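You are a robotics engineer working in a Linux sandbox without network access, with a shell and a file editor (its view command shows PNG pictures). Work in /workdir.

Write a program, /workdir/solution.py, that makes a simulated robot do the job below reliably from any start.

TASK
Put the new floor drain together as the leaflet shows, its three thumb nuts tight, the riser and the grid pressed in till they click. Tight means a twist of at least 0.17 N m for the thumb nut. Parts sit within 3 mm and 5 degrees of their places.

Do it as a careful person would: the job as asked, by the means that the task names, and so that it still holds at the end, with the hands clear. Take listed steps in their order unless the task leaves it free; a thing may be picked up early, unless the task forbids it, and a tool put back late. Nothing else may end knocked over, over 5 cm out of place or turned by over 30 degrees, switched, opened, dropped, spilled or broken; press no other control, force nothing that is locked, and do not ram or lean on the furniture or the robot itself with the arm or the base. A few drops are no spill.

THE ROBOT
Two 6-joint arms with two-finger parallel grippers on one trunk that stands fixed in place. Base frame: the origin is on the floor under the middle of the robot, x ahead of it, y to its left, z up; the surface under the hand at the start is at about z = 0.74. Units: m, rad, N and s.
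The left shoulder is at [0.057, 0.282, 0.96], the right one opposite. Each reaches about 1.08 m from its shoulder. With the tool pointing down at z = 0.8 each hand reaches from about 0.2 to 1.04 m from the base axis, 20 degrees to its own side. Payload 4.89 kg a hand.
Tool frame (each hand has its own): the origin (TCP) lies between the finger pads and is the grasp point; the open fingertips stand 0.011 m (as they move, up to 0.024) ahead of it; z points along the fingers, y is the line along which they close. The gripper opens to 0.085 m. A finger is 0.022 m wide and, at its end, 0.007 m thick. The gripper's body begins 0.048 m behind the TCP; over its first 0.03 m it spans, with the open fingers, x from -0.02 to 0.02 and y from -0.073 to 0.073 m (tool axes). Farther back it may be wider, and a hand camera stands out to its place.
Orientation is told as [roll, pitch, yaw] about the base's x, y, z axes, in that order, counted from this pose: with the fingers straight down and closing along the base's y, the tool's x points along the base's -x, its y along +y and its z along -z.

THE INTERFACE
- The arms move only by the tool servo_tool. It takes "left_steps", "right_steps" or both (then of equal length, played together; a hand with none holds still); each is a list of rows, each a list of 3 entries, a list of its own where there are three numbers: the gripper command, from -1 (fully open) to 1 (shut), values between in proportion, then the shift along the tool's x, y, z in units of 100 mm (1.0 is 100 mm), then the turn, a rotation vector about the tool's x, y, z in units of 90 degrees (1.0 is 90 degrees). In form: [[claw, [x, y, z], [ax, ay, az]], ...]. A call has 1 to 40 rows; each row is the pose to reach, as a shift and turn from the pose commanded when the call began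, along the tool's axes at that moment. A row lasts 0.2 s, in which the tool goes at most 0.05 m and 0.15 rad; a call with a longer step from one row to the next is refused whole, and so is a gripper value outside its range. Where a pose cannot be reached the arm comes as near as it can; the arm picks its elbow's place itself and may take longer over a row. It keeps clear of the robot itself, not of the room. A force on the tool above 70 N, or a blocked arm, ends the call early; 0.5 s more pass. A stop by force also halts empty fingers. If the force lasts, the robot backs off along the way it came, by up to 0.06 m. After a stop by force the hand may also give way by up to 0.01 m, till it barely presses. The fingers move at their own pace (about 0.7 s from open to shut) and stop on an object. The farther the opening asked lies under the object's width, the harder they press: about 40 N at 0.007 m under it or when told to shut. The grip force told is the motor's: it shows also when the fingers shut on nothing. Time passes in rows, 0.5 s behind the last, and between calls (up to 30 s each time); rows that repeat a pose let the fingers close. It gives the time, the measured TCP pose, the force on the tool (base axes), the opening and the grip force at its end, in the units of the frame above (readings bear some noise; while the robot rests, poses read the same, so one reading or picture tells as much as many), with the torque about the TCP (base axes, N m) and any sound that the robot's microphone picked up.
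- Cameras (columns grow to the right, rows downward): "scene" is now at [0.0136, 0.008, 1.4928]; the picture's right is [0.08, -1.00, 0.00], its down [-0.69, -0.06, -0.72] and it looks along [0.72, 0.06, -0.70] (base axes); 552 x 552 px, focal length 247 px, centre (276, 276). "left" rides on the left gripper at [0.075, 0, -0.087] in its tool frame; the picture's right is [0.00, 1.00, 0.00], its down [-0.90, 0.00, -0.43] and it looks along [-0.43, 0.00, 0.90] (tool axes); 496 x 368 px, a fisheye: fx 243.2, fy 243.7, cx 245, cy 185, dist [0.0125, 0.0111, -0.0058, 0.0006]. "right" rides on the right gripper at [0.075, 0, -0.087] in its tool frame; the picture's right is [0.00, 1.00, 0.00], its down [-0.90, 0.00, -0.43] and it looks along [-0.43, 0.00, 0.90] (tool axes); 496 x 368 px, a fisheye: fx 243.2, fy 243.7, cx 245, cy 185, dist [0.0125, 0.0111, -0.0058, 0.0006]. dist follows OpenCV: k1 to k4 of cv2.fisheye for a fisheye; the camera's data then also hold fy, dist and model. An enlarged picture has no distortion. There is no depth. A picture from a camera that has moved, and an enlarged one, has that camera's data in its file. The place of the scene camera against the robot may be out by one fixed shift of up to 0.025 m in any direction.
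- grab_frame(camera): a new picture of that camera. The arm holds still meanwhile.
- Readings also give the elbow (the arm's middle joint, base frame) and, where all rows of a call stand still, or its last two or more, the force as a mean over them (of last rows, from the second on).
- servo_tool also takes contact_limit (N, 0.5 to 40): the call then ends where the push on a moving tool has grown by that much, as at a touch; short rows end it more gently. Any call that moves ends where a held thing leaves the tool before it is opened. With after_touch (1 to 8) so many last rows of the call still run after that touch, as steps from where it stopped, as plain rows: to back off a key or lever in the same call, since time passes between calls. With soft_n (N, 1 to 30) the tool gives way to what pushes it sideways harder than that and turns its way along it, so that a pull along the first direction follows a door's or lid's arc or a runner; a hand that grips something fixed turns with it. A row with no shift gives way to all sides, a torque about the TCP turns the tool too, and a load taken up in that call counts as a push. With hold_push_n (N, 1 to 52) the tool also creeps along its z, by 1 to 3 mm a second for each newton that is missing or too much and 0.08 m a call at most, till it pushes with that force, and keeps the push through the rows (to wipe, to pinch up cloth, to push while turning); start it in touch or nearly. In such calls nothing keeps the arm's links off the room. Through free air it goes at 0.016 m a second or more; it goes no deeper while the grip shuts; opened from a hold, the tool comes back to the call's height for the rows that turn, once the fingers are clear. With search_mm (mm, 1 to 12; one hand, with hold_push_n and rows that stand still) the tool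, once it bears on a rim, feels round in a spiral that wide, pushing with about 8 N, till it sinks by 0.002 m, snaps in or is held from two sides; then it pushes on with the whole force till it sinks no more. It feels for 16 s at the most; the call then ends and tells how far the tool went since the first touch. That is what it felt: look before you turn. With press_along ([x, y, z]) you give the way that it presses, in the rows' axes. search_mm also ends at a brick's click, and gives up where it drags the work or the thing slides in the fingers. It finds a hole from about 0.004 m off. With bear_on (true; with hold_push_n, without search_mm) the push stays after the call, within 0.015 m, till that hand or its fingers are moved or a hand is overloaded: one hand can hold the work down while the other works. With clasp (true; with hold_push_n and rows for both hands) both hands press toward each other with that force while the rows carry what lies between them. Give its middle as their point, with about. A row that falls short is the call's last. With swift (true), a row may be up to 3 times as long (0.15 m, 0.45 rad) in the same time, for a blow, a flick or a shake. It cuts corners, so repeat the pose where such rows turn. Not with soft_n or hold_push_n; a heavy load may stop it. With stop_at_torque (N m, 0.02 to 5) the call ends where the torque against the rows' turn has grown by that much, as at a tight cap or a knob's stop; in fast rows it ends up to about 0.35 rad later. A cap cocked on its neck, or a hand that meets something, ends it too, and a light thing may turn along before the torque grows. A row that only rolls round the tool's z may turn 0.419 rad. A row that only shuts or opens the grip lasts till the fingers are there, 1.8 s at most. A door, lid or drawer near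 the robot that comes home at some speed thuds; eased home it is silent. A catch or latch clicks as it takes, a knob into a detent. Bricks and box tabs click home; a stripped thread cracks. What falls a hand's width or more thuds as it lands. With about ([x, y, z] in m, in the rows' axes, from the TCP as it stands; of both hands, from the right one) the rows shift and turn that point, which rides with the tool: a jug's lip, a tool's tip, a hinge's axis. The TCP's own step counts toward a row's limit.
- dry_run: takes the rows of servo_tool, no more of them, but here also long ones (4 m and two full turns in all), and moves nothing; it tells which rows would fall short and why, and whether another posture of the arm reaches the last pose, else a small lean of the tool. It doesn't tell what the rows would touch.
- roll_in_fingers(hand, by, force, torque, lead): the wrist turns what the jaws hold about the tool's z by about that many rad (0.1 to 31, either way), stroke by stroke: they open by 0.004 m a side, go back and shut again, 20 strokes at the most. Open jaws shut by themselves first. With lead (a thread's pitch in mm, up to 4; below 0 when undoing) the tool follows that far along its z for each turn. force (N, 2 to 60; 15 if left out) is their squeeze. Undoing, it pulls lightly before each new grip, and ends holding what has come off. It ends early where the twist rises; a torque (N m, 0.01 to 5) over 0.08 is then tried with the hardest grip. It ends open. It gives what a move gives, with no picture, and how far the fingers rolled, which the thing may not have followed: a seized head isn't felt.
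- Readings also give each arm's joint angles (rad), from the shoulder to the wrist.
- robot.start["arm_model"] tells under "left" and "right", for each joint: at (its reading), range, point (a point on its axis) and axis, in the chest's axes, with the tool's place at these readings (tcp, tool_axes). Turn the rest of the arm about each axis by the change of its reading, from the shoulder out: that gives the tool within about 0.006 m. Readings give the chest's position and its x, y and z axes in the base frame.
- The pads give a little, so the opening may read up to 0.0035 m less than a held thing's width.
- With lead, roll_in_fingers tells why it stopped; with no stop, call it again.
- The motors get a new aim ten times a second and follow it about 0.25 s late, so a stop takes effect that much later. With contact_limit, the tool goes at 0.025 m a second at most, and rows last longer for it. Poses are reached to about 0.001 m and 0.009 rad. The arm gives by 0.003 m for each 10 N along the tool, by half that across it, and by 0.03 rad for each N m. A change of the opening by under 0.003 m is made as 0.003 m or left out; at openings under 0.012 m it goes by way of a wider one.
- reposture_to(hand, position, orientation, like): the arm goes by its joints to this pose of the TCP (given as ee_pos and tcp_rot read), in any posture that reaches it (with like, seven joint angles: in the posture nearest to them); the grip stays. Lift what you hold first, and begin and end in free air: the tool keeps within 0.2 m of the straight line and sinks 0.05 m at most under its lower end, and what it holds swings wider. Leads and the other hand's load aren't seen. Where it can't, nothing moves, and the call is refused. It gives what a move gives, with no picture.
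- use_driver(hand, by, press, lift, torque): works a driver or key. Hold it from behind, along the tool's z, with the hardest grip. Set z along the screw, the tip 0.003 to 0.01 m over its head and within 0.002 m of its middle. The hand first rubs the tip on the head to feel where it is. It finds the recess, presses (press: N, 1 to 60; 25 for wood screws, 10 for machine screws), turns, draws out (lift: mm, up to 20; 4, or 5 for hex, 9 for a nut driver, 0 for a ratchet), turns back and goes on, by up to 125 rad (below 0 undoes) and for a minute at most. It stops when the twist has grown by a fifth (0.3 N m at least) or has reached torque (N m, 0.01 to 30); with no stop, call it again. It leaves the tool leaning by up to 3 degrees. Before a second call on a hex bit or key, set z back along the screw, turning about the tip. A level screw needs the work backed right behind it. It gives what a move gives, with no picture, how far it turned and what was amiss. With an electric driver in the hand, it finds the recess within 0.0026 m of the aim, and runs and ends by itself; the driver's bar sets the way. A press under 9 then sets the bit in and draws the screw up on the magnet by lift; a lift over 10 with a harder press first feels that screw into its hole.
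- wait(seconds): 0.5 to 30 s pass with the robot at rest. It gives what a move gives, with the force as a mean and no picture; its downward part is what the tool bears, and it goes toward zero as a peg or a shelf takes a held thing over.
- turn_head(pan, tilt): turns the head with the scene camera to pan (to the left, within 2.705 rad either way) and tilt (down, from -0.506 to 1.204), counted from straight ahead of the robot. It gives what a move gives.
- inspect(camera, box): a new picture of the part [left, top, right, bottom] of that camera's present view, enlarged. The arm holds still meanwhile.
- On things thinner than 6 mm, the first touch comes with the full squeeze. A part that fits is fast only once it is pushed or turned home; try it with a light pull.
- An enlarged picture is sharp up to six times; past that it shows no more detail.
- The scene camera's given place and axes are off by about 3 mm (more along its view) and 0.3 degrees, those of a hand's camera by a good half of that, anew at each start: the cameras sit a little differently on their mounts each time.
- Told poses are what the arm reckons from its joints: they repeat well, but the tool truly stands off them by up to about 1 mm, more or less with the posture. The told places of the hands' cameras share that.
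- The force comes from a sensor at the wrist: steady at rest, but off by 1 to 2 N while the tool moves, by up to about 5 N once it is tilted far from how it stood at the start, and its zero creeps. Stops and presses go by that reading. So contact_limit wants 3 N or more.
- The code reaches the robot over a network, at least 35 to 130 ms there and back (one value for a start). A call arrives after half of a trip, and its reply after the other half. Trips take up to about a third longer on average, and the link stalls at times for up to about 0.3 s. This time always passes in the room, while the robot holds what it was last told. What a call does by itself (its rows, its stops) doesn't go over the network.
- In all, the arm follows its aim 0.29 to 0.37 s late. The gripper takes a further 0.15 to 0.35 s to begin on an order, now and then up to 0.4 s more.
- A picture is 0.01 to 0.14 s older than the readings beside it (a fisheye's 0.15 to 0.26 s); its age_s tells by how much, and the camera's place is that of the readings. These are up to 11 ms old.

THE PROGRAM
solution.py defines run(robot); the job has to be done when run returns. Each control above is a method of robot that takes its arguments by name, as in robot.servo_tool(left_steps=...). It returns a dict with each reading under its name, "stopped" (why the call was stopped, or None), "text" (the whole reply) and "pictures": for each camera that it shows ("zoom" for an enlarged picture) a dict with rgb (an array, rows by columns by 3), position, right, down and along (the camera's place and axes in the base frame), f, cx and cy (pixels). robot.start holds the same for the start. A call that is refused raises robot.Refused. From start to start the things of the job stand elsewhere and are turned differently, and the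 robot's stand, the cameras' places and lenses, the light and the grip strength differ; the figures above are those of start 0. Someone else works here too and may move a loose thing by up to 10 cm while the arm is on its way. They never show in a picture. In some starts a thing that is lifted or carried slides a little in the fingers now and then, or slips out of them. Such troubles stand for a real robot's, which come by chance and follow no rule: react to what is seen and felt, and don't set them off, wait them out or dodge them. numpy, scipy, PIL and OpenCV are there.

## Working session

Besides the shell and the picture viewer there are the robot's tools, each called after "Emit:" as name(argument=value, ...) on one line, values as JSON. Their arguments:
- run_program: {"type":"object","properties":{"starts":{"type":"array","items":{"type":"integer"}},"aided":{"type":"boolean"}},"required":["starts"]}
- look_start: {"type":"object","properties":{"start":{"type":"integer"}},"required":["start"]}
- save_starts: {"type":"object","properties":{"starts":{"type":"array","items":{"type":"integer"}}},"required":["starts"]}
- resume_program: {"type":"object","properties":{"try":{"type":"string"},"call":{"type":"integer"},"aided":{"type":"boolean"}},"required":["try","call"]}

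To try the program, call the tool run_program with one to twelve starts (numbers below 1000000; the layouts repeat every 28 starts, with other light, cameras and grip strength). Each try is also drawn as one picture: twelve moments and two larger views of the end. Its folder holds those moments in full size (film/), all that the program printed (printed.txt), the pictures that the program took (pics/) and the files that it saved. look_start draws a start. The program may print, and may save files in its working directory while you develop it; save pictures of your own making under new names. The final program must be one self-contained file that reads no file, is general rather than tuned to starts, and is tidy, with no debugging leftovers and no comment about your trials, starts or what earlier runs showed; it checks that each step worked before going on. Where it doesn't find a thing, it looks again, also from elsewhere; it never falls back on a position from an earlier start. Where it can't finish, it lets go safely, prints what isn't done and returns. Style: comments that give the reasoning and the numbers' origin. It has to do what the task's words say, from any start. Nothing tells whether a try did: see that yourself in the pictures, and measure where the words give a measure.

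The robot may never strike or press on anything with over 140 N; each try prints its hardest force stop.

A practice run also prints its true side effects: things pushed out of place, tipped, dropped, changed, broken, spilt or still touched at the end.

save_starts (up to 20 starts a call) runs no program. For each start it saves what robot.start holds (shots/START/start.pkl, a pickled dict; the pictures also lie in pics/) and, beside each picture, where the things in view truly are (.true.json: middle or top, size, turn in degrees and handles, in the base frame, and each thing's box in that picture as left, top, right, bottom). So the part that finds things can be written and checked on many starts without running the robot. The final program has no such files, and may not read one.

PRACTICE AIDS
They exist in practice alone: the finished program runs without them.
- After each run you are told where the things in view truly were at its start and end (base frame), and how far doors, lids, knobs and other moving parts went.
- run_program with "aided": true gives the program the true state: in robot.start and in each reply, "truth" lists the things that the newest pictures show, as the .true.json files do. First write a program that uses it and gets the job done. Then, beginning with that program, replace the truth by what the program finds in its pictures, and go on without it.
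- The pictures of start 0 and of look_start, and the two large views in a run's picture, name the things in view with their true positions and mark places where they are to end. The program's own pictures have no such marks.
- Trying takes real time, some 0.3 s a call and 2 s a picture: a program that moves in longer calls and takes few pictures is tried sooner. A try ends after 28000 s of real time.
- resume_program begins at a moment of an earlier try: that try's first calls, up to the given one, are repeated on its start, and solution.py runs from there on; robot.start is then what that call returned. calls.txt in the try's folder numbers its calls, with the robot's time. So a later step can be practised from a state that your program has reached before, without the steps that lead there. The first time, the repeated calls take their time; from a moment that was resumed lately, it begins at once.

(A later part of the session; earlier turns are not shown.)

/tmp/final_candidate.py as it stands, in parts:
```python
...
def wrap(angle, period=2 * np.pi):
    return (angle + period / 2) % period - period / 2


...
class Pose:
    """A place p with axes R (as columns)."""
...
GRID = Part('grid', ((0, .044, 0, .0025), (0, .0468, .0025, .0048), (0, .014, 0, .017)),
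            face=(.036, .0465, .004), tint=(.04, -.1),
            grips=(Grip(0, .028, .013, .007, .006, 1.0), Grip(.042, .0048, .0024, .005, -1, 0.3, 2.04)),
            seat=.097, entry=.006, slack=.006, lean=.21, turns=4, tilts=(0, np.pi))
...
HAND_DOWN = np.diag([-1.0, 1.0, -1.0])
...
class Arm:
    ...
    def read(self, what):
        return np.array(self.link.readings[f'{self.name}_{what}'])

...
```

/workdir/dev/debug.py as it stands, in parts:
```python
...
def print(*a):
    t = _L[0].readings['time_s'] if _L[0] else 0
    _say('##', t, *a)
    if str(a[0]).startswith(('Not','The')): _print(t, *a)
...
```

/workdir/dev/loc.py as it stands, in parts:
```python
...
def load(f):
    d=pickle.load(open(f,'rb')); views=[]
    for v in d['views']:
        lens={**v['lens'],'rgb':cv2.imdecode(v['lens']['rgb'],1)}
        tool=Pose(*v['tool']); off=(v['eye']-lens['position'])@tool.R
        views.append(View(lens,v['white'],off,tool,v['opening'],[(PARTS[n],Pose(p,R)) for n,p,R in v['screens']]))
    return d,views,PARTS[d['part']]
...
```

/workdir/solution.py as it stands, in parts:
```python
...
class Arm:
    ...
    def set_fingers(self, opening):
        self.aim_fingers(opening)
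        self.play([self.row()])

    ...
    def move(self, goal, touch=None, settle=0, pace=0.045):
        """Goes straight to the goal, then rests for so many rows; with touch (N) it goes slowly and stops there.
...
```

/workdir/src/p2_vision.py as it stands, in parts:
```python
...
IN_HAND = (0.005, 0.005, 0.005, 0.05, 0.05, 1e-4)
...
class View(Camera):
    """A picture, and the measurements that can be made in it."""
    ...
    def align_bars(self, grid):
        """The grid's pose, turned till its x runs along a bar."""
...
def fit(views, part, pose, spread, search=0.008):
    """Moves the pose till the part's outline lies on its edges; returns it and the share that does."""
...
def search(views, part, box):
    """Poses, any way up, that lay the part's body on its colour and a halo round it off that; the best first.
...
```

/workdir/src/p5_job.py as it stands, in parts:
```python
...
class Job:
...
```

Emit:
run_program(starts=[184,185,186,187,177,178,196,197,198,199,200,201], aided=true)

```text
start 184: the program ran to its end; ended at 796 s after 398 calls; force stops 0; side effects: none; picture: runs/048_start184/film.png
truly, at the start (base frame, m): drain pot middle [0.769, 0.04, 0.777], turned -90.0 degrees; trap cup middle [0.64, 0.198, 0.762], turned 123.0 degrees; flange seal middle [0.901, -0.191, 0.754], turned -80.0 degrees; clamp ring middle [0.727, 0.344, 0.756], turned -83.0 degrees; hair sieve middle [0.946, 0.014, 0.754], turned 89.0 degrees; thumb nut middle [0.634, 0.087, 0.748], turned 167.0 degrees; thumb nut middle [0.8, 0.172, 0.748], turned -35.0 degrees; drain riser middle [0.712, -0.266, 0.782], turned -4.0 degrees; drain grid middle [0.852, -0.384, 0.748], turned 156.0 degrees; seal rest middle [0.901, -0.191, 0.746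], turned -80.0 degrees; ring rest middle [0.727, 0.344, 0.746], turned -83.0 degrees
truly, at the end (base frame, m): drain pot middle [0.769, 0.041, 0.777], turned -93.0 degrees; trap cup middle [0.758, 0.041, 0.766], turned 129.0 degrees; clamp ring middle [0.758, 0.041, 0.805], turned -93.0 degrees; hair sieve middle [0.758, 0.041, 0.82], turned 116.0 degrees; thumb nut middle [0.694, 0.044, 0.817], turned -55.0 degrees; thumb nut middle [0.793, 0.095, 0.817], turned 84.0 degrees; thumb nut middle [0.787, -0.016, 0.817], turned 29.0 degrees; drain riser middle [0.758, 0.041, 0.8], turned -24.0 degrees; drain grid middle [0.758, 0.041, 0.846], turned 177.0 degrees; ring rest middle [0.727, 0.344, 0.746], turned -83.0 degrees
709.3 The riser has clicked in.
788.4 The grid has clicked in.
795.8 The drain is put together.

start 185: the program ran to its end; ended at 706 s after 357 calls; force stops 0; side effects: none; picture: runs/048_start185/film.png
truly, at the start (base frame, m): drain pot middle [0.796, 0.082, 0.777], turned -90.0 degrees; trap cup middle [0.741, 0.236, 0.762], turned -98.0 degrees; flange seal middle [0.931, -0.126, 0.754], turned -116.0 degrees; clamp ring middle [0.781, 0.407, 0.756], turned -57.0 degrees; hair sieve middle [1.028, 0.273, 0.754], turned -155.0 degrees; thumb nut middle [0.879, 0.199, 0.748], turned -170.0 degrees; thumb nut middle [0.722, -0.057, 0.748], turned -114.0 degrees; drain riser middle [0.732, -0.407, 0.782], turned -51.0 degrees; drain grid middle [0.952, -0.315, 0.748], turned -42.0 degrees
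truly, at the end (base frame, m): drain pot middle [0.802, 0.083, 0.777], turned -98.0 degrees; trap cup middle [0.791, 0.085, 0.766], turned -105.0 degrees; clamp ring middle [0.79, 0.085, 0.805], turned -98.0 degrees; hair sieve middle [0.791, 0.085, 0.82], turned -172.0 degrees; thumb nut middle [0.829, 0.135, 0.817], turned -11.0 degrees; thumb nut middle [0.815, 0.025, 0.817], turned -128.0 degrees; thumb nut middle [0.727, 0.093, 0.817], turned 36.0 degrees; drain riser middle [0.79, 0.085, 0.8], turned -58.0 degrees; drain grid middle [0.79, 0.085, 0.846], turned -8.0 degrees; ring rest middle [0.781, 0.407, 0.746], turned -57.0 degrees
620.8 The riser has clicked in.
698.9 The grid has clicked in.
706.4 The drain is put together.

start 186: the program ran to its end; ended at 714 s after 357 calls; force stops 0; side effects: none; picture: runs/048_start186/film.png
truly, at the start (base frame, m): drain pot middle [0.819, 0.063, 0.777], turned -86.0 degrees; trap cup middle [0.632, 0.267, 0.762], turned 82.0 degrees; flange seal middle [0.827, -0.117, 0.754], turned -90.0 degrees; clamp ring middle [0.74, 0.423, 0.756], turned -72.0 degrees; hair sieve middle [0.839, 0.253, 0.754], turned -153.0 degrees; thumb nut middle [0.666, -0.076, 0.748], turned -34.0 degrees; thumb nut middle [0.736, 0.292, 0.748], turned 137.0 degrees; thumb nut middle [0.682, 0.014, 0.748], turned -165.0 degrees; drain riser middle [0.665, -0.165, 0.782], turned -90.0 degrees; drain grid middle [0.795, -0.266, 0.748], turned -160.0 degrees; ring rest middle [0.74, 0.423, 0.746], turned -72.0 degrees; seal rest middle [0.827, -0.117, 0.746], turned -90.0 degrees
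truly, at the end (base frame, m): drain pot middle [0.821, 0.057, 0.777], turned -92.0 degrees; trap cup middle [0.81, 0.057, 0.766], turned 20.0 degrees; clamp ring middle [0.81, 0.057, 0.805], turned -91.0 degrees; hair sieve middle [0.81, 0.057, 0.82], turned -165.0 degrees; thumb nut middle [0.841, 0.001, 0.817], turned 140.0 degrees; thumb nut middle [0.844, 0.111, 0.817], turned -131.0 degrees; thumb nut middle [0.746, 0.059, 0.817], turned -27.0 degrees; drain riser middle [0.81, 0.057, 0.8], turned -113.0 degrees; drain grid middle [0.81, 0.057, 0.846], turned -94.0 degrees; ring rest middle [0.741, 0.423, 0.746], turned -72.0 degrees
630.5 The riser has clicked in.
705.9 The grid has clicked in.
713.5 The drain is put together.

start 187: the program ran to its end; ended at 714 s after 376 calls; force stops 0; side effects: none; picture: runs/048_start187/film.png
truly, at the start (base frame, m): drain pot middle [0.775, -0.015, 0.777], turned -87.0 degrees; trap cup middle [0.696, 0.142, 0.762], turned 133.0 degrees; flange seal middle [0.819, -0.192, 0.754], turned -89.0 degrees; clamp ring middle [0.79, 0.313, 0.756], turned -56.0 degrees; hair sieve middle [0.823, 0.138, 0.754], turned 175.0 degrees; thumb nut middle [0.971, 0.055, 0.748], turned 75.0 degrees; thumb nut middle [0.641, 0.02, 0.748], turned 105.0 degrees; thumb nut middle [0.613, 0.095, 0.748], turned 92.0 degrees; drain riser middle [0.668, -0.229, 0.782], turned -55.0 degrees; drain grid middle [0.802, -0.414, 0.748], turned 78.0 degrees; seal rest middle [0.819, -0.192, 0.746], turned -89.0 degrees; ring rest middle [0.79, 0.313, 0.746], turned -56.0 degrees
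truly, at the end (base frame, m): drain pot middle [0.78, -0.017, 0.777], turned -94.0 degrees; trap cup middle [0.768, -0.017, 0.766], turned 86.0 degrees; flange seal middle [0.769, -0.018, 0.798], turned -113.0 degrees; clamp ring middle [0.768, -0.017, 0.805], turned -94.0 degrees; hair sieve middle [0.769, -0.018, 0.82], turned 172.0 degrees; thumb nut middle [0.797, -0.074, 0.817], turned 23.0 degrees; thumb nut middle [0.704, -0.013, 0.817], turned -140.0 degrees; thumb nut middle [0.804, 0.037, 0.817], turned 166.0 degrees; drain riser middle [0.768, -0.017, 0.8], turned -78.0 degrees; drain grid middle [0.768, -0.017, 0.846], turned 88.0 degrees; ring rest middle [0.79, 0.313, 0.746], turned -56.0 degrees; seal rest middle [0.819, -0.192, 0.746], turned -89.0 degrees
627.5 The riser has clicked in.
706.9 The grid has clicked in.
714.4 The drain is put together.

start 177: the program ran to its end; ended at 1072 s after 573 calls; force stops 0; side effects: none; picture: runs/048_start177/film.png
truly, at the start (base frame, m): drain pot middle [0.764, 0.026, 0.777], turned -175.0 degrees; trap cup middle [0.914, 0.086, 0.762], turned 9.0 degrees; flange seal middle [0.858, -0.255, 0.754], turned -110.0 degrees; clamp ring middle [0.674, 0.28, 0.756], turned -82.0 degrees; hair sieve middle [0.945, 0.234, 0.754], turned -63.0 degrees; thumb nut middle [0.639, 0.127, 0.748], turned 162.0 degrees; thumb nut middle [0.651, -0.118, 0.748], turned 101.0 degrees; thumb nut middle [0.708, -0.121, 0.748], turned 8.0 degrees; drain riser middle [0.702, -0.212, 0.782], turned -1.0 degrees; drain grid middle [0.75, -0.474, 0.748], turned 67.0 degrees; ring rest middle [0.674, 0.28, 0.746], turned -82.0 degrees; seal rest middle [0.858, -0.255, 0.746], turned -110.0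 degrees
truly, at the end (base frame, m): drain pot middle [0.767, 0.018, 0.777], turned 177.0 degrees; trap cup middle [0.768, 0.03, 0.766], turned 17.0 degrees; clamp ring middle [0.768, 0.029, 0.805], turned 178.0 degrees; hair sieve middle [0.768, 0.029, 0.82], turned -87.0 degrees; thumb nut middle [0.771, 0.093, 0.817], turned -86.0 degrees; thumb nut middle [0.821, -0.006, 0.817], turned -60.0 degrees; thumb nut middle [0.711, 0.001, 0.817], turned 34.0 degrees; drain riser middle [0.768, 0.029, 0.8], turned 5.0 degrees; drain grid middle [0.768, 0.029, 0.846], turned 86.0 degrees; ring rest middle [0.674, 0.28, 0.746], turned -82.0 degrees; seal rest middle [0.858, -0.256, 0.746], turned -110.0 degrees
931.0 The riser has clicked in.
1064.5 The grid has clicked in.
1071.6 The drain is put together.

start 178: the program ran to its end; ended at 772 s after 386 calls; force stops 0; side effects: none; picture: runs/048_start178/film.png
truly, at the start (base frame, m): drain pot middle [0.864, 0.024, 0.777], turned -106.0 degrees; trap cup middle [1.025, 0.047, 0.762], turned -126.0 degrees; flange seal middle [0.926, -0.192, 0.754], turned -70.0 degrees; clamp ring middle [0.833, 0.353, 0.756], turned -111.0 degrees; hair sieve middle [0.803, 0.186, 0.754], turned -167.0 degrees; thumb nut middle [0.691, 0.194, 0.748], turned -78.0 degrees; thumb nut middle [0.721, -0.005, 0.748], turned 46.0 degrees; thumb nut middle [0.785, -0.209, 0.748], turned 95.0 degrees; drain riser middle [0.958, -0.412, 0.782], turned -131.0 degrees; drain grid middle [0.773, -0.363, 0.748], turned 18.0 degrees; seal rest middle [0.926, -0.192, 0.746], turned -70.0 degrees
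truly, at the end (base frame, m): drain pot middle [0.844, 0.026, 0.777], turned -113.0 degrees; trap cup middle [0.834, 0.031, 0.766], turned -119.0 degrees; flange seal middle [0.833, 0.031, 0.798], turned -107.0 degrees; clamp ring middle [0.834, 0.03, 0.805], turned -113.0 degrees; hair sieve middle [0.833, 0.031, 0.82], turned -170.0 degrees; thumb nut middle [0.884, 0.069, 0.817], turned 9.0 degrees; thumb nut middle [0.774, 0.055, 0.817], turned -79.0 degrees; thumb nut middle [0.842, -0.033, 0.817], turned -138.0 degrees; drain riser middle [0.833, 0.03, 0.8], turned -143.0 degrees; drain grid middle [0.833, 0.03, 0.846], turned 66.0 degrees; ring rest middle [0.833, 0.353, 0.746], turned -111.0 degrees
686.8 The riser has clicked in.
764.9 The grid has clicked in.
771.8 The drain is put together.

start 196: the program ran to its end; ended at 714 s after 358 calls; force stops 0; side effects: none; picture: runs/048_start196/film.png
truly, at the start (base frame, m): drain pot middle [0.772, 0.075, 0.777], turned -168.0 degrees; trap cup middle [0.828, 0.248, 0.762], turned 159.0 degrees; flange seal middle [0.84, -0.139, 0.754], turned -82.0 degrees; clamp ring middle [0.698, 0.415, 0.756], turned -105.0 degrees; hair sieve middle [0.935, 0.151, 0.754], turned 8.0 degrees; thumb nut middle [0.957, 0.347, 0.748], turned 156.0 degrees; thumb nut middle [0.742, 0.253, 0.748], turned 103.0 degrees; thumb nut middle [0.603, 0.079, 0.748], turned 147.0 degrees; drain riser middle [0.684, -0.116, 0.782], turned 87.0 degrees; drain grid middle [0.696, -0.251, 0.748], turned 94.0 degrees; ring rest middle [0.698, 0.415, 0.746], turned -105.0 degrees
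truly, at the end (base frame, m): drain pot middle [0.776, 0.074, 0.777], turned -171.0 degrees; trap cup middle [0.775, 0.085, 0.766], turned 140.0 degrees; flange seal middle [0.775, 0.086, 0.798], turned -63.0 degrees; clamp ring middle [0.774, 0.085, 0.805], turned -171.0 degrees; hair sieve middle [0.774, 0.086, 0.82], turned 7.0 degrees; thumb nut middle [0.834, 0.062, 0.817], turned -95.0 degrees; thumb nut middle [0.764, 0.149, 0.817], turned -136.0 degrees; thumb nut middle [0.725, 0.045, 0.817], turned -95.0 degrees; drain riser middle [0.774, 0.085, 0.8], turned 95.0 degrees; drain grid middle [0.774, 0.085, 0.846], turned 98.0 degrees; ring rest middle [0.698, 0.416, 0.746], turned -105.0 degrees
630.1 The riser has clicked in.
707.0 The grid has clicked in.
714.3 The drain is put together.

start 197: the program ran to its end; ended at 874 s after 443 calls; force stops 0; side effects: none; picture: runs/048_start197/film.png
truly, at the start (base frame, m): drain pot middle [0.863, 0.062, 0.777], turned -90.0 degrees; trap cup middle [1.04, 0.004, 0.762], turned -44.0 degrees; flange seal middle [0.928, -0.163, 0.754], turned -97.0 degrees; clamp ring middle [0.902, 0.372, 0.756], turned -64.0 degrees; hair sieve middle [1.078, 0.265, 0.754], turned -14.0 degrees; thumb nut middle [0.942, 0.175, 0.748], turned -96.0 degrees; thumb nut middle [0.808, 0.199, 0.748], turned 2.0 degrees; thumb nut middle [0.722, 0.132, 0.748], turned -173.0 degrees; drain riser middle [0.759, -0.166, 0.782], turned 114.0 degrees; drain grid middle [0.86, -0.368, 0.748], turned 120.0 degrees; seal rest middle [0.928, -0.163, 0.746], turned -97.0 degrees; ring rest middle [0.902, 0.372, 0.746], turned -64.0 degrees
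truly, at the end (base frame, m): drain pot middle [0.829, 0.052, 0.777], turned -99.0 degrees; clamp ring middle [0.818, 0.054, 0.805], turned -99.0 degrees; hair sieve middle [0.819, 0.054, 0.82], turned -48.0 degrees; thumb nut middle [0.841, -0.006, 0.817], turned 8.0 degrees; thumb nut middle [0.859, 0.103, 0.817], turned 100.0 degrees; thumb nut middle [0.755, 0.064, 0.817], turned -48.0 degrees; drain riser middle [0.818, 0.054, 0.8], turned 83.0 degrees; drain grid middle [0.818, 0.054, 0.846], turned 170.0 degrees; ring rest middle [0.901, 0.372, 0.746], turned -64.0 degrees
695.7 The riser has clicked in.
866.3 The grid has clicked in.
873.7 The drain is put together.

start 198: the program ran to its end; ended at 887 s after 439 calls; force stops 0; side effects: none; picture: runs/048_start198/film.png
truly, at the start (base frame, m): drain pot middle [0.74, -0.019, 0.777], turned -102.0 degrees; trap cup middle [0.917, -0.099, 0.762], turned -80.0 degrees; flange seal middle [0.871, -0.232, 0.754], turned -77.0 degrees; clamp ring middle [0.71, 0.256, 0.756], turned -95.0 degrees; hair sieve middle [1.018, 0.203, 0.754], turned 79.0 degrees; thumb nut middle [0.629, 0.113, 0.748], turned 129.0 degrees; thumb nut middle [0.665, -0.169, 0.748], turned 80.0 degrees; thumb nut middle [0.835, 0.144, 0.748], turned -4.0 degrees; drain riser middle [0.677, -0.27, 0.782], turned -157.0 degrees; drain grid middle [0.68, -0.467, 0.748], turned -91.0 degrees; ring rest middle [0.71, 0.256, 0.746], turned -95.0 degrees
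truly, at the end (base frame, m): drain pot middle [0.743, -0.015, 0.777], turned -107.0 degrees; trap cup middle [0.733, -0.012, 0.766], turned -157.0 degrees; clamp ring middle [0.732, -0.012, 0.805], turned -107.0 degrees; hair sieve middle [0.732, -0.012, 0.82], turned -23.0 degrees; thumb nut middle [0.671, 0.007, 0.817], turned -104.0 degrees; thumb nut middle [0.747, -0.074, 0.817], turned 77.0 degrees; thumb nut middle [0.779, 0.032, 0.817], turned 55.0 degrees; drain riser middle [0.732, -0.012, 0.8], turned -94.0 degrees; drain grid middle [0.732, -0.012, 0.846], turned -17.0 degrees; ring rest middle [0.71, 0.256, 0.746], turned -95.0 degrees
749.3 The riser has clicked in.
880.4 The grid has clicked in.
887.0 The drain is put together.

start 199: the program ran to its end; ended at 718 s after 357 calls; force stops 0; side effects: none; picture: runs/048_start199/film.png
truly, at the start (base frame, m): drain pot middle [0.817, -0.049, 0.777], turned -84.0 degrees; trap cup middle [0.665, -0.041, 0.762], turned -137.0 degrees; flange seal middle [0.848, -0.21, 0.754], turned -90.0 degrees; clamp ring middle [0.736, 0.313, 0.756], turned -73.0 degrees; hair sieve middle [0.863, 0.103, 0.754], turned -1.0 degrees; thumb nut middle [0.638, 0.092, 0.748], turned 70.0 degrees; thumb nut middle [0.875, 0.222, 0.748], turned -177.0 degrees; thumb nut middle [0.689, -0.158, 0.748], turned 54.0 degrees; drain riser middle [0.692, -0.262, 0.782], turned -30.0 degrees; drain grid middle [0.857, -0.46, 0.748], turned 173.0 degrees; ring rest middle [0.736, 0.313, 0.746], turned -73.0 degrees
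truly, at the end (base frame, m): drain pot middle [0.819, -0.05, 0.777], turned -91.0 degrees; trap cup middle [0.808, -0.049, 0.766], turned -88.0 degrees; flange seal middle [0.808, -0.051, 0.798], turned -101.0 degrees; clamp ring middle [0.808, -0.05, 0.805], turned -91.0 degrees; hair sieve middle [0.808, -0.05, 0.82], turned -13.0 degrees; thumb nut middle [0.838, -0.106, 0.817], turned -171.0 degrees; thumb nut middle [0.841, 0.005, 0.817], turned -67.0 degrees; thumb nut middle [0.744, -0.049, 0.817], turned -132.0 degrees; drain riser middle [0.808, -0.05, 0.8], turned -53.0 degrees; drain grid middle [0.808, -0.05, 0.846], turned 179.0 degrees; ring rest middle [0.736, 0.313, 0.746], turned -73.0 degrees; seal rest middle [0.848, -0.21, 0.746], turned -90.0 degrees
624.3 The riser has clicked in.
711.1 The grid has clicked in.
718.3 The drain is put together.

start 200: the program ran to its end; ended at 841 s after 412 calls; force stops 0; side effects: none; picture: runs/048_start200/film.png
truly, at the start (base frame, m): drain pot middle [0.769, -0.06, 0.777], turned -90.0 degrees; trap cup middle [0.62, -0.099, 0.762], turned -9.0 degrees; flange seal middle [0.858, -0.304, 0.754], turned -63.0 degrees; clamp ring middle [0.838, 0.232, 0.756], turned -90.0 degrees; hair sieve middle [0.922, -0.061, 0.754], turned -101.0 degrees; thumb nut middle [0.685, 0.072, 0.748], turned 156.0 degrees; thumb nut middle [0.625, -0.167, 0.748], turned 101.0 degrees; thumb nut middle [0.646, 0.005, 0.748], turned -21.0 degrees; drain riser middle [0.679, -0.272, 0.782], turned -127.0 degrees; drain grid middle [0.672, -0.461, 0.748], turned 147.0 degrees; ring rest middle [0.838, 0.232, 0.746], turned -90.0 degrees
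truly, at the end (base frame, m): drain pot middle [0.771, -0.06, 0.777], turned -94.0 degrees; trap cup middle [0.76, -0.059, 0.766], turned -44.0 degrees; clamp ring middle [0.759, -0.059, 0.805], turned -93.0 degrees; hair sieve middle [0.76, -0.058, 0.82], turned -115.0 degrees; thumb nut middle [0.795, -0.006, 0.817], turned -81.0 degrees; thumb nut middle [0.788, -0.117, 0.817], turned -124.0 degrees; thumb nut middle [0.696, -0.055, 0.817], turned 114.0 degrees; drain riser middle [0.759, -0.059, 0.8], turned -152.0 degrees; drain grid middle [0.759, -0.059, 0.846], turned 177.0 degrees; seal rest middle [0.859, -0.306, 0.746], turned -63.0 degrees; ring rest middle [0.839, 0.232, 0.746], turned -90.0 degrees
754.7 The riser has clicked in.
834.0 The grid has clicked in.
841.2 The drain is put together.

start 201: the program ran to its end; ended at 818 s after 410 calls; force stops 0; side effects: none; picture: runs/048_start201/film.png
truly, at the start (base frame, m): drain pot middle [0.856, 0.016, 0.777], turned -99.0 degrees; trap cup middle [0.73, 0.193, 0.762], turned -118.0 degrees; flange seal middle [0.887, -0.174, 0.754], turned -98.0 degrees; clamp ring middle [0.741, 0.347, 0.756], turned -88.0 degrees; hair sieve middle [0.879, 0.306, 0.754], turned -4.0 degrees; thumb nut middle [0.613, 0.299, 0.748], turned -27.0 degrees; thumb nut middle [0.65, 0.202, 0.748], turned -32.0 degrees; thumb nut middle [0.689, -0.004, 0.748], turned 19.0 degrees; drain riser middle [0.697, -0.29, 0.782], turned 85.0 degrees; drain grid middle [0.678, -0.137, 0.748], turned 81.0 degrees; ring rest middle [0.741, 0.347, 0.746], turned -88.0 degrees
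truly, at the end (base frame, m): drain pot middle [0.851, 0.014, 0.777], turned -103.0 degrees; trap cup middle [0.841, 0.016, 0.766], turned -121.0 degrees; clamp ring middle [0.841, 0.016, 0.805], turned -102.0 degrees; hair sieve middle [0.84, 0.018, 0.82], turned -31.0 degrees; thumb nut middle [0.86, -0.045, 0.817], turned -84.0 degrees; thumb nut middle [0.884, 0.064, 0.817], turned 76.0 degrees; thumb nut middle [0.778, 0.03, 0.817], turned 174.0 degrees; drain riser middle [0.84, 0.016, 0.8], turned 65.0 degrees; drain grid middle [0.84, 0.016, 0.846], turned 82.0 degrees; ring rest middle [0.741, 0.347, 0.746], turned -88.0 degrees
733.8 The riser has clicked in.
810.9 The grid has clicked in.
818.1 The drain is put together.
```

```bash
cd /workdir && for s in 177 184 197 198 200 201; do echo == $s; ./sm 048_start$s | grep -i "LA\|tight\|bars"; done; grep -n -A42 ">> [0-9]* fit_grid" runs/048_start201/log.txt | cut -c1-190
```

```text
== 177
66 outlet -86 -175.0  plan l1 0.1/0.1
97 d47 cup q=0.92 [0.875,0.139,0.762] tilt=0.0 err [-0.3 0.3 0. ] tilt 0  plan l0 0.0/0.0
138 d72 cup q=0.87 [0.761,0.037,0.766] tilt=0.0 err [-0.2 -0.3 0.8] tilt 0  plan r0 0.0/0.0
185 d101 seal q=0.85 [0.762,0.037,0.798] tilt=0.0 err [-0.5 -0.7 0.6] tilt 0  plan l0 0.0/0.0
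255 d140 ring q=0.98 [0.919,0.030,0.744] tilt=0.0 err [-0.3 -0.3 0. ] tilt 0  plan l0 0.0/0.0
291 d161 ring q=0.89 [0.762,0.037,0.804] tilt=0.0 err [-0.3 -0.3 -1. ] tilt 0  plan r0 0.0/0.0  plan r0 0.0/0.0  plan l0 0.0/0.0  plan r0 0.0/0.0  plan r0 0.0/0.0  plan l0 0.0/0.0
551 d322 nut q=0.86 [0.661,0.125,0.748] tilt=180.0 err [-0.2 -0.1 0.5] tilt 180  plan l0 0.3/2.8
593 d342 nut q=0.77 [0.656,0.130,0.748] tilt=0.0 err [-0.4 -0.6 0.5] tilt 0  plan l0 0.0/0.0
700 A nut is tight,at 0.27 N m.
779 A nut is tight,at 0.33 N m.
856 A nut is tight,at 0.28 N m.  plan r0 0.0/0.0
931 The riser has clicked in.  plan l0 0.0/0.0
968 d516 sieve q=0.66 [0.766,0.028,0.820] tilt=0.0 err [-0.1 0.2 0.3] tilt 0  plan r0 0.0/0.0
983 bars 65.9 err [-0.7 -0.3 -0.7] tilt 0
989 LA: the fingers missed the grid.
1037 bars 68.2 err [-0.6 -0.3 0.5] tilt 0  plan r0 0.0/0.0
1042 bars 68.7 err [0.1 -0.4 -0.1] tilt 0
== 184
66 outlet -0 -90.0  plan l0 0.0/0.0
107 d54 cup q=0.85 [0.757,0.039,0.766] tilt=0.0 err [-0.6 -0.4 0.8] tilt 0  plan r0 0.0/0.0
155 d83 seal q=0.77 [0.758,0.038,0.799] tilt=0.0 err [-0.8 -0.2 1.1] tilt 0  plan l0 0.0/0.0
197 d110 ring q=0.88 [0.757,0.039,0.804] tilt=0.0 err [-0.9 -0.1 -0.3] tilt 0  plan l0 0.0/0.0  plan l0 0.0/0.0  plan r0 0.1/0.1
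331 d183 nut q=0.55 [0.926,-0.088,0.751] tilt=52.1 err [0.2 -0.4 0.6] tilt 52  plan r0 0.2/0.8
378 d202 nut q=0.88 [0.754,-0.114,0.748] tilt=0.0 err [-0.7 -0.4 0.5] tilt 0  plan r0 0.0/0.0
482 A nut is tight,at 0.30 N m.
554 A nut is tight,at 0.28 N m.
630 A nut is tight,at 0.27 N m.  plan r0 0.0/0.0
709 The riser has clicked in.  plan l0 0.2/0.2
748 d372 sieve q=0.69 [0.756,0.040,0.820] tilt=0.0 err [-0.9 0.3 0.9] tilt 0  plan r0 0.0/0.0
765 bars 66.0 err [0.1 0. 0.3] tilt 0
== 197
65 outlet -0 -90.0  plan l0 0.0/0.0  plan r0 0.8/0.8
125 d65 cup q=0.89 [0.770,-0.280,0.762] tilt=0.0 err [0.4 0.9 0. ] tilt 0  plan r0 0.0/0.0
173 d93 cup q=0.79 [0.821,0.050,0.767] tilt=0.0 err [0.2 1.1 1.7] tilt 0  plan r0 0.0/0.0
222 d120 seal q=0.78 [0.821,0.049,0.799] tilt=0.0 err [0.4 1.5 1.2] tilt 0  plan l0 0.0/0.0
264 d147 ring q=0.88 [0.821,0.051,0.804] tilt=0.0 err [-0.3 1. -0.8] tilt 0  plan l0 0.0/0.0  plan l0 0.0/0.0  plan l0 0.0/0.0
463 A nut is tight,at 0.27 N m.
544 A nut is tight,at 0.29 N m.
617 A nut is tight,at 0.34 N m.  plan r0 0.0/0.0
695 The riser has clicked in.  plan l0 0.6/0.6
728 d366 sieve q=0.83 [0.891,0.200,0.754] tilt=0.0 err [0. 1.2 0.5] tilt 0  plan l0 0.0/0.0
766 d389 sieve q=0.64 [0.817,0.055,0.820] tilt=0.0 err [-0.3 1.3 0.7] tilt 0  plan r0 0.0/0.0
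783 bars 30.7 err [0.7 1.3 -0.3] tilt 0
790 LA: the fingers missed the grid.
839 bars 30.2 err [0.3 0.3 0.5] tilt 0  plan r0 0.0/0.0
844 bars 29.6 err [0.9 0. -0.2] tilt 0
== 198
61 outlet -11 -102.0  plan r2 0.0/0.0
92 d46 cup q=0.67 [0.860,-0.085,0.762] tilt=0.0 err [-0.8 0. 0.1] tilt 0  plan r0 0.0/0.0
139 d69 cup q=0.65 [0.729,-0.015,0.766] tilt=0.0 err [0.1 0.3 0.1] tilt 0  plan r0 0.0/0.0
187 d96 seal q=0.75 [0.728,-0.016,0.798] tilt=0.0 err [-0.7 0. 0.6] tilt 0  plan l0 0.0/0.0
242 d123 ring q=0.90 [0.729,-0.015,0.804] tilt=0.0 err [-0. 0.1 -0.7] tilt 0  plan r0 0.0/0.0  plan l0 0.0/0.0  plan l0 0.0/0.0
355 LA: the fingers missed the nut.
388 LA: the nut is not where it was last seen.
419 d219 nut q=0.88 [0.810,0.23,0.748] tilt=0.0 err [-0.5 1. 0.5] tilt 0  plan l0 0.0/0.0
530 A nut is tight,at 0.26 N m.
603 A nut is tight,at 0.29 N m.
673 A nut is tight,at 0.29 N m.  plan r0 0.0/0.0
749 The riser has clicked in.  plan l0 0.2/0.2
750 LA: the right hand was stopped: stopped in row 1 (right hand): the held thing left the tool; the commanded  plan l0 0.4/0.4
799 d391 sieve q=0.87 [0.904,0.215,0.754] tilt=0.0 err [-0.2 0.9 0.6] tilt 0  plan l0 0.0/0.0
841 d415 sieve q=0.63 [0.731,-0.012,0.820] tilt=0.0 err [-0.5 -0.4 0.1] tilt 0  plan r0 0.0/0.0
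856 bars 88.6 err [-0.2 -0. -0.8] tilt 0
== 200
61 outlet 0 -90.0  plan r0 0.0/0.0
104 d53 cup q=0.83 [0.757,-0.059,0.766] tilt=0.0 err [-0.1 0.7 0.6] tilt 0  plan r0 0.0/0.0
145 d78 seal q=0.71 [0.758,-0.059,0.798] tilt=0.0 err [0.2 0.2 0.6] tilt 0  plan l0 0.0/0.0
199 d106 ring q=0.85 [0.758,-0.058,0.806] tilt=0.0 err [0.8 0.1 -0.4] tilt 1  plan r0 0.0/0.0  plan l0 0.0/0.0  plan r0 0.0/0.0
321 LA: the right hand was stopped: stopped in row 1 (right hand): the held thing left the tool; the commanded
373 d198 nut q=0.87 [0.639,-0.120,0.748] tilt=180.0 err [1. 0.3 0.5] tilt 180  plan r0 0.3/2.8
419 d218 nut q=0.86 [0.640,-0.157,0.748] tilt=0.0 err [0.1 -0.4 0.5] tilt 0  plan r0 0.0/0.0
528 A nut is tight,at 0.33 N m.
603 A nut is tight,at 0.27 N m.
676 A nut is tight,at 0.30 N m.  plan r0 0.0/0.0
754 The riser has clicked in.  plan r0 0.1/0.1
796 d389 sieve q=0.64 [0.760,-0.058,0.820] tilt=0.0 err [0.4 0.4 0.5] tilt 0  plan r0 0.0/0.0
810 bars 56.7 err [0.5 -0.2 -0.4] tilt 0
== 201
65 outlet -9 -99.0  plan l0 0.0/0.0
108 d54 cup q=0.89 [0.844,0.018,0.766] tilt=0.0 err [-0.1 0.2 0.5] tilt 0  plan r0 0.0/0.0
154 d81 seal q=0.73 [0.844,0.017,0.798] tilt=0.0 err [-0.3 0.9 0.4] tilt 0  plan l0 0.0/0.0
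202 d107 ring q=0.88 [0.845,0.019,0.804] tilt=0.0 err [-0.4 0.7 -0.5] tilt 0  plan l0 0.0/0.0  plan l0 0.0/0.0  plan l0 0.0/0.0  plan l0 0.0/0.0
356 d199 nut q=0.50 [0.664,0.173,0.752] tilt=90.0 err [-0.6 0.3 0. ] tilt 90  plan l0 0.6/0.9
400 d217 nut q=0.89 [0.679,0.184,0.748] tilt=0.0 err [-0.9 0.8 0.5] tilt 0  plan r0 0.0/0.0
515 A nut is tight,at 0.26 N m.
585 A nut is tight,at 0.26 N m.
656 A nut is tight,at 0.27 N m.  plan r0 0.0/0.0
733 The riser has clicked in.  plan l0 0.0/0.0
773 d387 sieve q=0.66 [0.839,0.018,0.820] tilt=0.0 err [-0.6 1. 0.4] tilt 0  plan r0 0.0/0.0
790 bars 80.4 err [-0. -0.5 0.1] tilt 0
550:## 784.3 >> 389 fit_grid
551-## 784.3 >> 389 pick grid
552-   plan right 0 slant 0.00 lean 0.00 twist 0.03
553-390 t=788.1 l travel<park<engage p=[0.5488, 0.4194, 1.0007] r=[-0.0, 0.0, 0.0] F=[-0.6, -0.8, 0.1] Mz=0.0 w=0.0852 g=0.0   
554-391 t=790.6 r travel<pick<bring p=[0.6771, -0.1357, 0.8744] r=[0.0, -0.0, 0.26] F=[-0.6, 0.1, -0.2] Mz=0.01 w=0.0852 g=0.0   
555-392 inspect right sight<pick<bring
556-   fit grid q=1.00 p=[0.678, -0.1375, 0.7396] moved(tool)=[-0.6 -2.4  0.4] tilt=0.0 err [-0.  -0.5  0.1] tilt 0 yaw 81.0
557-## 790.6 bars 80.4 err [-0.  -0.5  0.1] tilt 0 yaw 81.0
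558-393 t=792.8 r grasp<pick<bring p=[0.6776, -0.1379, 0.7991] r=[-0.0, 0.0, 0.26] F=[0.0, -0.3, 0.1] Mz=0.03 w=0.0444 g=0.1   
559-394 t=794.6 r grasp<pick<bring p=[0.6778, -0.1375, 0.7695] r=[0.0, -0.0, 0.27] F=[-0.3, 0.8, 0.2] Mz=0.03 w=0.0444 g=0.1 {'contact_limit': 5}  
560-395 t=796.6 r set_fingers<grasp<pick p=[0.6778, -0.1376, 0.7697] r=[0.0, -0.0, 0.27] F=[-0.3, 0.3, 0.6] Mz=0.04 w=0.0276 g=35.5   
561-396 t=798.3 r carry<_dropcarry<line_up p=[0.6779, -0.1366, 0.7959] r=[0.0, -0.0, 0.27] F=[-0.2, 0.2, -0.6] Mz=0.02 w=0.0276 g=36.1   
562-397 t=800.0 r carry<_dropcarry<line_up p=[0.8876, -0.1183, 0.7946] r=[-0.0, -0.0, 0.21] F=[0.1, 0.8, -0.8] Mz=0.03 w=0.0276 g=35.8   
563-398 t=801.5 r carry<_dropcarry<line_up p=[0.8876, -0.1169, 0.9316] r=[0.0, 0.0, 0.2] F=[-0.3, 0.1, -0.6] Mz=0.04 w=0.0276 g=35.9   
564-399 t=802.6 r carry<_dropcarry<line_up p=[0.8955, -0.116, 0.9311] r=[0.0, 0.0, 0.21] F=[-0.6, 0.5, -1.2] Mz=0.02 w=0.0276 g=35.9   
565-400 inspect right sight_load<check_hold<line_up
566-   fit grid q=0.84 p=[0.8955, -0.1159, 0.9016] moved(tool)=[ 0.1  0.1 -0.6] tilt=0.4 err [-0.5  0.1  0.1] tilt 0 yaw 82.0
567-401 inspect right sight<sight_drain<line_up
568-   fit clamp ring q=0.67 p=[0.8391, 0.0161, 0.8003] moved(tool)=[ 0.5 -0.4 -0. ] tilt=0.0 err [-0.9  0.1 -0.7] tilt 0 yaw -103.0
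569-   pins yaw=-12.7 turned=0.2 k=1.47
570-402 t=804.4 r travel<lower<bring p=[0.8396, 0.0166, 0.8811] r=[0.0, 0.0, 0.21] F=[-0.6, 0.2, -0.2] Mz=0.03 w=0.0276 g=35.6   
571-403 t=805.9 r lower<bring<fit_grid p=[0.8383, 0.0154, 0.8782] r=[0.0, 0.0, 0.21] F=[-0.1, 0.5, -0.2] Mz=0.02 w=0.0276 g=35.6   
572-404 t=807.5 r lower<bring<fit_grid p=[0.8395, 0.0155, 0.868] r=[0.0, 0.0, 0.21] F=[-0.7, 0.6, 1.8] Mz=0.04 w=0.0276 g=35.2 {'contact_limit': 4} STOP stopped in row 1 (right hand): the fo
573-405 t=809.2 r push_down<press<fit_grid p=[0.8396, 0.0157, 0.8676] r=[0.0, -0.01, 0.21] F=[-2.8, -0.8, 21.3] Mz=0.03 w=0.0276 g=35.4 {'hold_push_n': 22}  
574-406 t=810.9 r push_down<press<fit_grid p=[0.8393, 0.016, 0.8661] r=[0.0, -0.01, 0.2] F=[-5.4, -2.3, 30.1] Mz=-0.1 w=0.0276 g=36.1 {'hold_push_n': 32}  HEARD snap
575-## 810.9 The grid has clicked in.
576-407 t=813.0 r set_fingers<release<fit_grid p=[0.8397, 0.0161, 0.8662] r=[0.0, -0.01, 0.2] F=[0.0, 0.3, 0.4] Mz=0.02 w=0.0372 g=0.0   
577-408 t=814.0 r travel<park<work p=[0.8399, 0.0163, 0.8683] r=[0.01, -0.0, 0.2] F=[-0.2, 0.2, -0.6] Mz=0.04 w=0.0372 g=0.1   
578-409 t=814.9 r travel<park<work p=[0.8388, 0.0156, 0.8872] r=[0.01, -0.0, 0.2] F=[-0.3, 0.6, -0.1] Mz=0.01 w=0.0372 g=0.1   
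579-410 t=818.1 r travel<park<work p=[0.5509, -0.4205, 0.9989] r=[0.0, -0.0, 0.0] F=[-0.2, 0.7, -0.4] Mz=0.01 w=0.0852 g=0.0   
580-## 818.1 The drain is put together.
```

```bash
cd /workdir && grep -n -B7 -A3 "held thing left" runs/048_start198/log.txt | cut -c1-200 | head -16; grep -n -B12 -A1 "held thing left" runs/048_start200/log.txt | cut -c1-200 | head -16; cat > dev/bars.py <<'EOF'
import sys,re,json; sys.argv=sys.argv[:1]
__name__='x'
exec(open('/workdir/dev/loc.py').read())
from PIL import Image
st=pickle.load(open('/workdir/shots/0/start.pkl','rb'))
class R: start=st
arm=Job(R).arms[0]
res=[]
for f in sorted(glob.glob('/workdir/runs/04[1-9]*/log.txt')+glob.glob('/workdir/runs/03[38]*/log.txt')):
    L=open(f).read().split('\n'); d=os.path.dirname(f)
    zooms=sorted(glob.glob(d+'/pics/*_zoom.png')); ins=[i for i,l in enumerate(L) if re.match(r'\d+ inspect',l)]
    if len(zooms)!=len(ins): continue
    full=sorted(glob.glob(d+'/pics/*_left.png'))
    white=np.median(np.array(Image.open(full[1 if len(full)>1 else 0]).convert('RGB'))[60:200,120:380],(0,1))
    for k,i in enumerate(ins):
        m=re.match(r'\s+fit grid q=(\S+) p=(\[.*?\]).* tilt=(\S+) err .* yaw (\S+)',L[i+1])
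        if 'sight_load' in L[i] and m:
            pic=json.load(open(zooms[k][:-3]+'json')); pic['rgb']=np.array(Image.open(zooms[k]).convert('RGB'))
            for a in ('position','right','down','along'): pic[a]=np.array(pic[a])
            mv=[re.search(r'p=(\[.*?\]) r=(\[.*?\])',l) for l in L[:i] if re.match(r'\d+ t=',l)][-1]
            tool=Pose(eval(mv[1]),Rotation.from_euler('xyz',eval(mv[2])).as_matrix()@HAND_DOWN)
            v=View(pic,white,np.zeros(3),tool,0.0276)
            pose,q=fit([v],GRID,Pose(eval(m[2])),IN_HAND,0.005)
            e=wrap(np.degrees(v.align_bars(pose).yaw)-float(m[4]),90)
            prev=[re.search(r'bars (\S+) .* yaw (\S+)',l) for l in L[:i] if 'bars' in l][-1]
            g=[re.search(r'r=(\[.*?\])',l) for l in L[:i] if 'set_fingers<grasp' in l][-1]
            pred=wrap(float(prev[1])+np.degrees(eval(mv[2])[2]-eval(g[1])[2])-float(m[4]),90)
            res.append((round(e,1),round(pred,1))); 
            if abs(e)>1.5 or abs(pred)>2: print(d[-12:],zooms[k][-12:],f'q {q:.2f} in hand {e:.1f} from table {pred:.1f}')
r=np.array(res); print(len(r),r.std(0),np.abs(r).max(0))
EOF
python dev/bars.py
```

```text
504-359 t=745.9 r press_riser<work<_run_code p=[0.7317, -0.0166, 0.8539] r=[-0.01, 0.0, 0.37] F=[-1.1, -0.1, 1.3] Mz=0.01 w=0.0852 g=0.3 {'contact_limit': 5} STOP stopped in row 1 (right hand): the fo
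505-360 t=747.5 r push_down<press<press_riser p=[0.7323, -0.0162, 0.8529] r=[-0.01, -0.0, 0.37] F=[-4.2, -2.7, 21.0] Mz=0.03 w=0.0857 g=1.5 {'hold_push_n': 22}  
506-361 t=749.3 r push_down<press<press_riser p=[0.7341, -0.019, 0.8493] r=[-0.02, -0.0, 0.36] F=[-0.3, -7.3, 28.7] Mz=-0.08 w=0.0864 g=2.9 {'hold_push_n': 32}  HEARD snap
507-## 749.3 The riser has clicked in.
508-## 749.3 >> 361 fit_part sieve
509-## 749.3 >> 361 pick sieve
510-   plan left 0 slant 0.28 lean 0.28 twist -0.19
511:362 t=750.4 r travel<park<engage p=[0.7323, -0.0165, 0.8601] r=[-0.01, 0.0, 0.36] F=[-1.1, -0.2, -0.9] Mz=0.0 w=0.0852 g=0.2  STOP stopped in row 1 (right hand): the held thing left the tool; the 
512:## 750.4 Looking afresh: the right hand was stopped: stopped in row 1 (right hand): the held thing left the tool; the commanded pose is now the measured one.
513-## 750.4 >> 362 free_hands
514-363 t=751.5 r travel<park<free_hands p=[0.7318, -0.0167, 0.9233] r=[-0.0, 0.0, 0.36] F=[-0.9, -0.1, -0.2] Mz=0.01 w=0.0852 g=0.1   
515-364 t=754.4 r travel<park<free_hands p=[0.5495, -0.4196, 1.0011] r=[-0.0, -0.0, 0.0] F=[-0.8, -0.3, 0.1] Mz=0.0 w=0.0852 g=0.0   
253-164 t=308.4 l travel<park<engage p=[0.5477, 0.4195, 0.9984] r=[-0.01, 0.0, 0.0] F=[0.3, -0.4, -0.5] Mz=0.03 w=0.0848 g=0.0   
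254-165 t=313.6 r travel<pick<bring p=[0.6241, -0.167, 0.8681] r=[-0.0, -0.0, 2.88] F=[-0.3, -0.1, 0.3] Mz=0.0 w=0.0851 g=0.1   
255-166 inspect right sight<pick<bring
256-   fit thumb nut q=0.86 p=[0.6264, -0.1666, 0.7396] moved(tool)=[ 2.2 -0.9  0.4] tilt=0.0 err [1.4 0.4 0.1] tilt 0 yaw 101.0
257-167 t=315.9 r grasp<pick<bring p=[0.6261, -0.1671, 0.7987] r=[0.0, 0.01, 2.88] F=[0.2, 0.0, 0.8] Mz=0.02 w=0.04 g=0.1   
258-168 t=317.9 r grasp<pick<bring p=[0.6263, -0.1666, 0.7686] r=[0.01, -0.0, 2.88] F=[0.0, 0.3, 0.8] Mz=0.0 w=0.04 g=0.1 {'contact_limit': 5}  
259-169 t=319.6 r set_fingers<grasp<pick p=[0.6262, -0.1667, 0.7685] r=[-0.0, -0.01, 2.88] F=[0.1, 0.1, 1.1] Mz=0.0 w=0.0239 g=34.6   
260-170 inspect right sight_load<grasp<pick
261-   fit thumb nut q=0.72 p=[0.6252, -0.1662, 0.7396] moved(tool)=[-1.  -0.1  0. ] tilt=0.4 err [ 0.3  0.7 -0.9] tilt 1 yaw 101.0
262-171 t=320.9 r carry<_dropcarry<line_up p=[0.6266, -0.1667, 0.7941] r=[-0.0, -0.01, 2.88] F=[-0.1, 0.3, 0.0] Mz=-0.01 w=0.0187 g=2.1   
263-## 320.9 Looking afresh: the thumb nut slipped out of the fingers.
264-## 320.9 >> 171 free_hands
265:172 t=321.6 r travel<park<free_hands p=[0.6261, -0.1665, 0.7987] r=[-0.0, -0.0, 2.88] F=[-0.2, 0.2, 0.3] Mz=0.0 w=0.0 g=28.5  STOP stopped in row 1 (right hand): the held thing left the tool; the 
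266:## 321.6 Looking afresh: the right hand was stopped: stopped in row 1 (right hand): the held thing left the tool; the commanded pose is now the measured one.
267-## 321.6 >> 172 free_hands
/033_start84 381_zoom.png q 0.83 in hand 2.9 from table -0.2
/033_start85 468_zoom.png q 0.81 in hand -2.5 from table 0.4
/033_start91 427_zoom.png q 0.83 in hand -1.7 from table -0.7
/033_start94 467_zoom.png q 0.90 in hand -1.6 from table 0.1
/038_start18 384_zoom.png q 0.88 in hand -2.3 from table 0.8
/038_start43 399_zoom.png q 0.81 in hand 1.6 from table 0.1
/038_start44 395_zoom.png q 0.88 in hand -3.3 from table -0.2
/038_start46 383_zoom.png q 0.88 in hand -3.1 from table 1.4
/038_start47 413_zoom.png q 0.72 in hand 2.4 from table -0.4
041_start142 455_zoom.png q 0.87 in hand -3.6 from table -0.3
041_start148 467_zoom.png q 0.90 in hand 0.6 from table -3.4
041_start149 434_zoom.png q 0.88 in hand -2.1 from table -0.3
041_start150 427_zoom.png q 0.88 in hand -4.8 from table 3.3
041_start151 420_zoom.png q 0.85 in hand -2.3 from table -0.5
042_start152 469_zoom.png q 0.88 in hand -3.0 from table 1.7
042_start153 402_zoom.png q 0.80 in hand -2.5 from table 0.5
042_start158 387_zoom.png q 0.88 in hand -3.6 from table 1.2
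042_start169 465_zoom.png q 0.88 in hand -3.2 from table 1.0
048_start177 618_zoom.png q 0.89 in hand -2.9 from table 0.5
048_start178 425_zoom.png q 0.86 in hand -2.6 from table 1.1
048_start197 484_zoom.png q 0.88 in hand -2.0 from table 0.0
048_start198 480_zoom.png q 0.86 in hand -3.3 from table -0.5
048_start201 447_zoom.png q 0.53 in hand -3.9 from table -5.0
56 [1.7 1.2] [4.8 5. ]
```

```bash
cd /workdir && cat > dev/probe_tail.py <<'EOF'

def run(robot):
    robot.start['pictures'] = {h: dict(right=[1,0,0],down=[0,1,0],along=[0,0,1],position=[0,0,0]) for h in ('left', 'right')}
    job = Job(robot)
    arm = min(job.arms, key=lambda a: a.tool.p[2])
    arm.set_fingers(GRIP)
    print('grip', arm.opening, arm.read('finger_force'))
    robot.inspect(camera=arm.name, box=[200, 150, 300, 250])
    start = arm.tool
    for w in WAY:
        try: arm.move(start + np.array(w))
        except Mishap as m: print(m); break
        print(job.link.readings['time_s'], np.round(arm.tool.p - start.p, 3), arm.opening, arm.read('finger_force'), job.link.readings.get('heard'))
        if job.link.readings.get('heard'): break
    robot.wait(seconds=3)
    print('tool y', np.round(start.y, 2), 'at', np.round(arm.tool.p, 3))
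EOF
probe() { cat src/p[1-9]*.py > solution.py; echo "GRIP=$1; WAY=$2" >> solution.py; cat dev/probe_tail.py >> solution.py; }; declare -f probe > dev/probe.sh; probe 0.0215 "[(0,0,.026),(0.03,0.03,0.026)]"; grep -n "^16[5-9] \|^17[0-2] " runs/048_start200/calls.txt
```

```text
165:165 313.6 s servo_tool
166:166 313.8 s inspect
167:167 315.9 s servo_tool
168:168 317.9 s servo_tool
169:169 319.6 s servo_tool
170:170 319.7 s inspect
171:171 320.9 s servo_tool
172:172 321.6 s servo_tool
```

Emit:
resume_program(try="048_start200", call=168, aided=true)

```text
start 200: the program ran to its end; ended at 325 s after 5 calls; force stops 0; side effects: none; picture: runs/049_start200/film.png
truly, at the start (base frame, m): drain pot middle [0.769, -0.06, 0.777], turned -90.0 degrees; trap cup middle [0.62, -0.099, 0.762], turned -9.0 degrees; flange seal middle [0.858, -0.304, 0.754], turned -63.0 degrees; clamp ring middle [0.838, 0.232, 0.756], turned -90.0 degrees; hair sieve middle [0.922, -0.061, 0.754], turned -101.0 degrees; thumb nut middle [0.685, 0.072, 0.748], turned 156.0 degrees; thumb nut middle [0.625, -0.167, 0.748], turned 101.0 degrees; thumb nut middle [0.646, 0.005, 0.748], turned -21.0 degrees; drain riser middle [0.679, -0.272, 0.782], turned -127.0 degrees; drain grid middle [0.672, -0.461, 0.748], turned 147.0 degrees; ring rest middle [0.838, 0.232, 0.746], turned -90.0 degrees
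truly, at the end (base frame, m): drain pot middle [0.769, -0.06, 0.777], turned -92.0 degrees; trap cup middle [0.757, -0.059, 0.766], turned -42.0 degrees; flange seal middle [0.757, -0.06, 0.798], turned -58.0 degrees; clamp ring middle [0.757, -0.06, 0.806], turned -92.0 degrees; hair sieve middle [0.922, -0.061, 0.754], turned -101.0 degrees; thumb nut middle [0.792, -0.006, 0.821], turned -58.0 degrees; thumb nut middle [0.613, -0.213, 0.748], turned -131.0 degrees; thumb nut middle [0.694, -0.057, 0.821], turned 67.0 degrees; drain riser middle [0.679, -0.272, 0.782], turned -127.0 degrees; drain grid middle [0.672, -0.461, 0.748], turned 147.0 degrees; seal rest middle [0.859, -0.306, 0.746], turned -63.0 degrees; ring rest middle [0.839, 0.232, 0.746], turned -90.0 degrees
grip 0.0239 5.8
320.5 [ 0.    -0.     0.026] 0.0216 0.0 None
the right hand was stopped: stopped in row 1 (right hand): the held thing left the tool; the commanded pose is now the measured one
tool y [-0.26 -0.97 -0.  ] at [ 0.644 -0.149  0.794]
```

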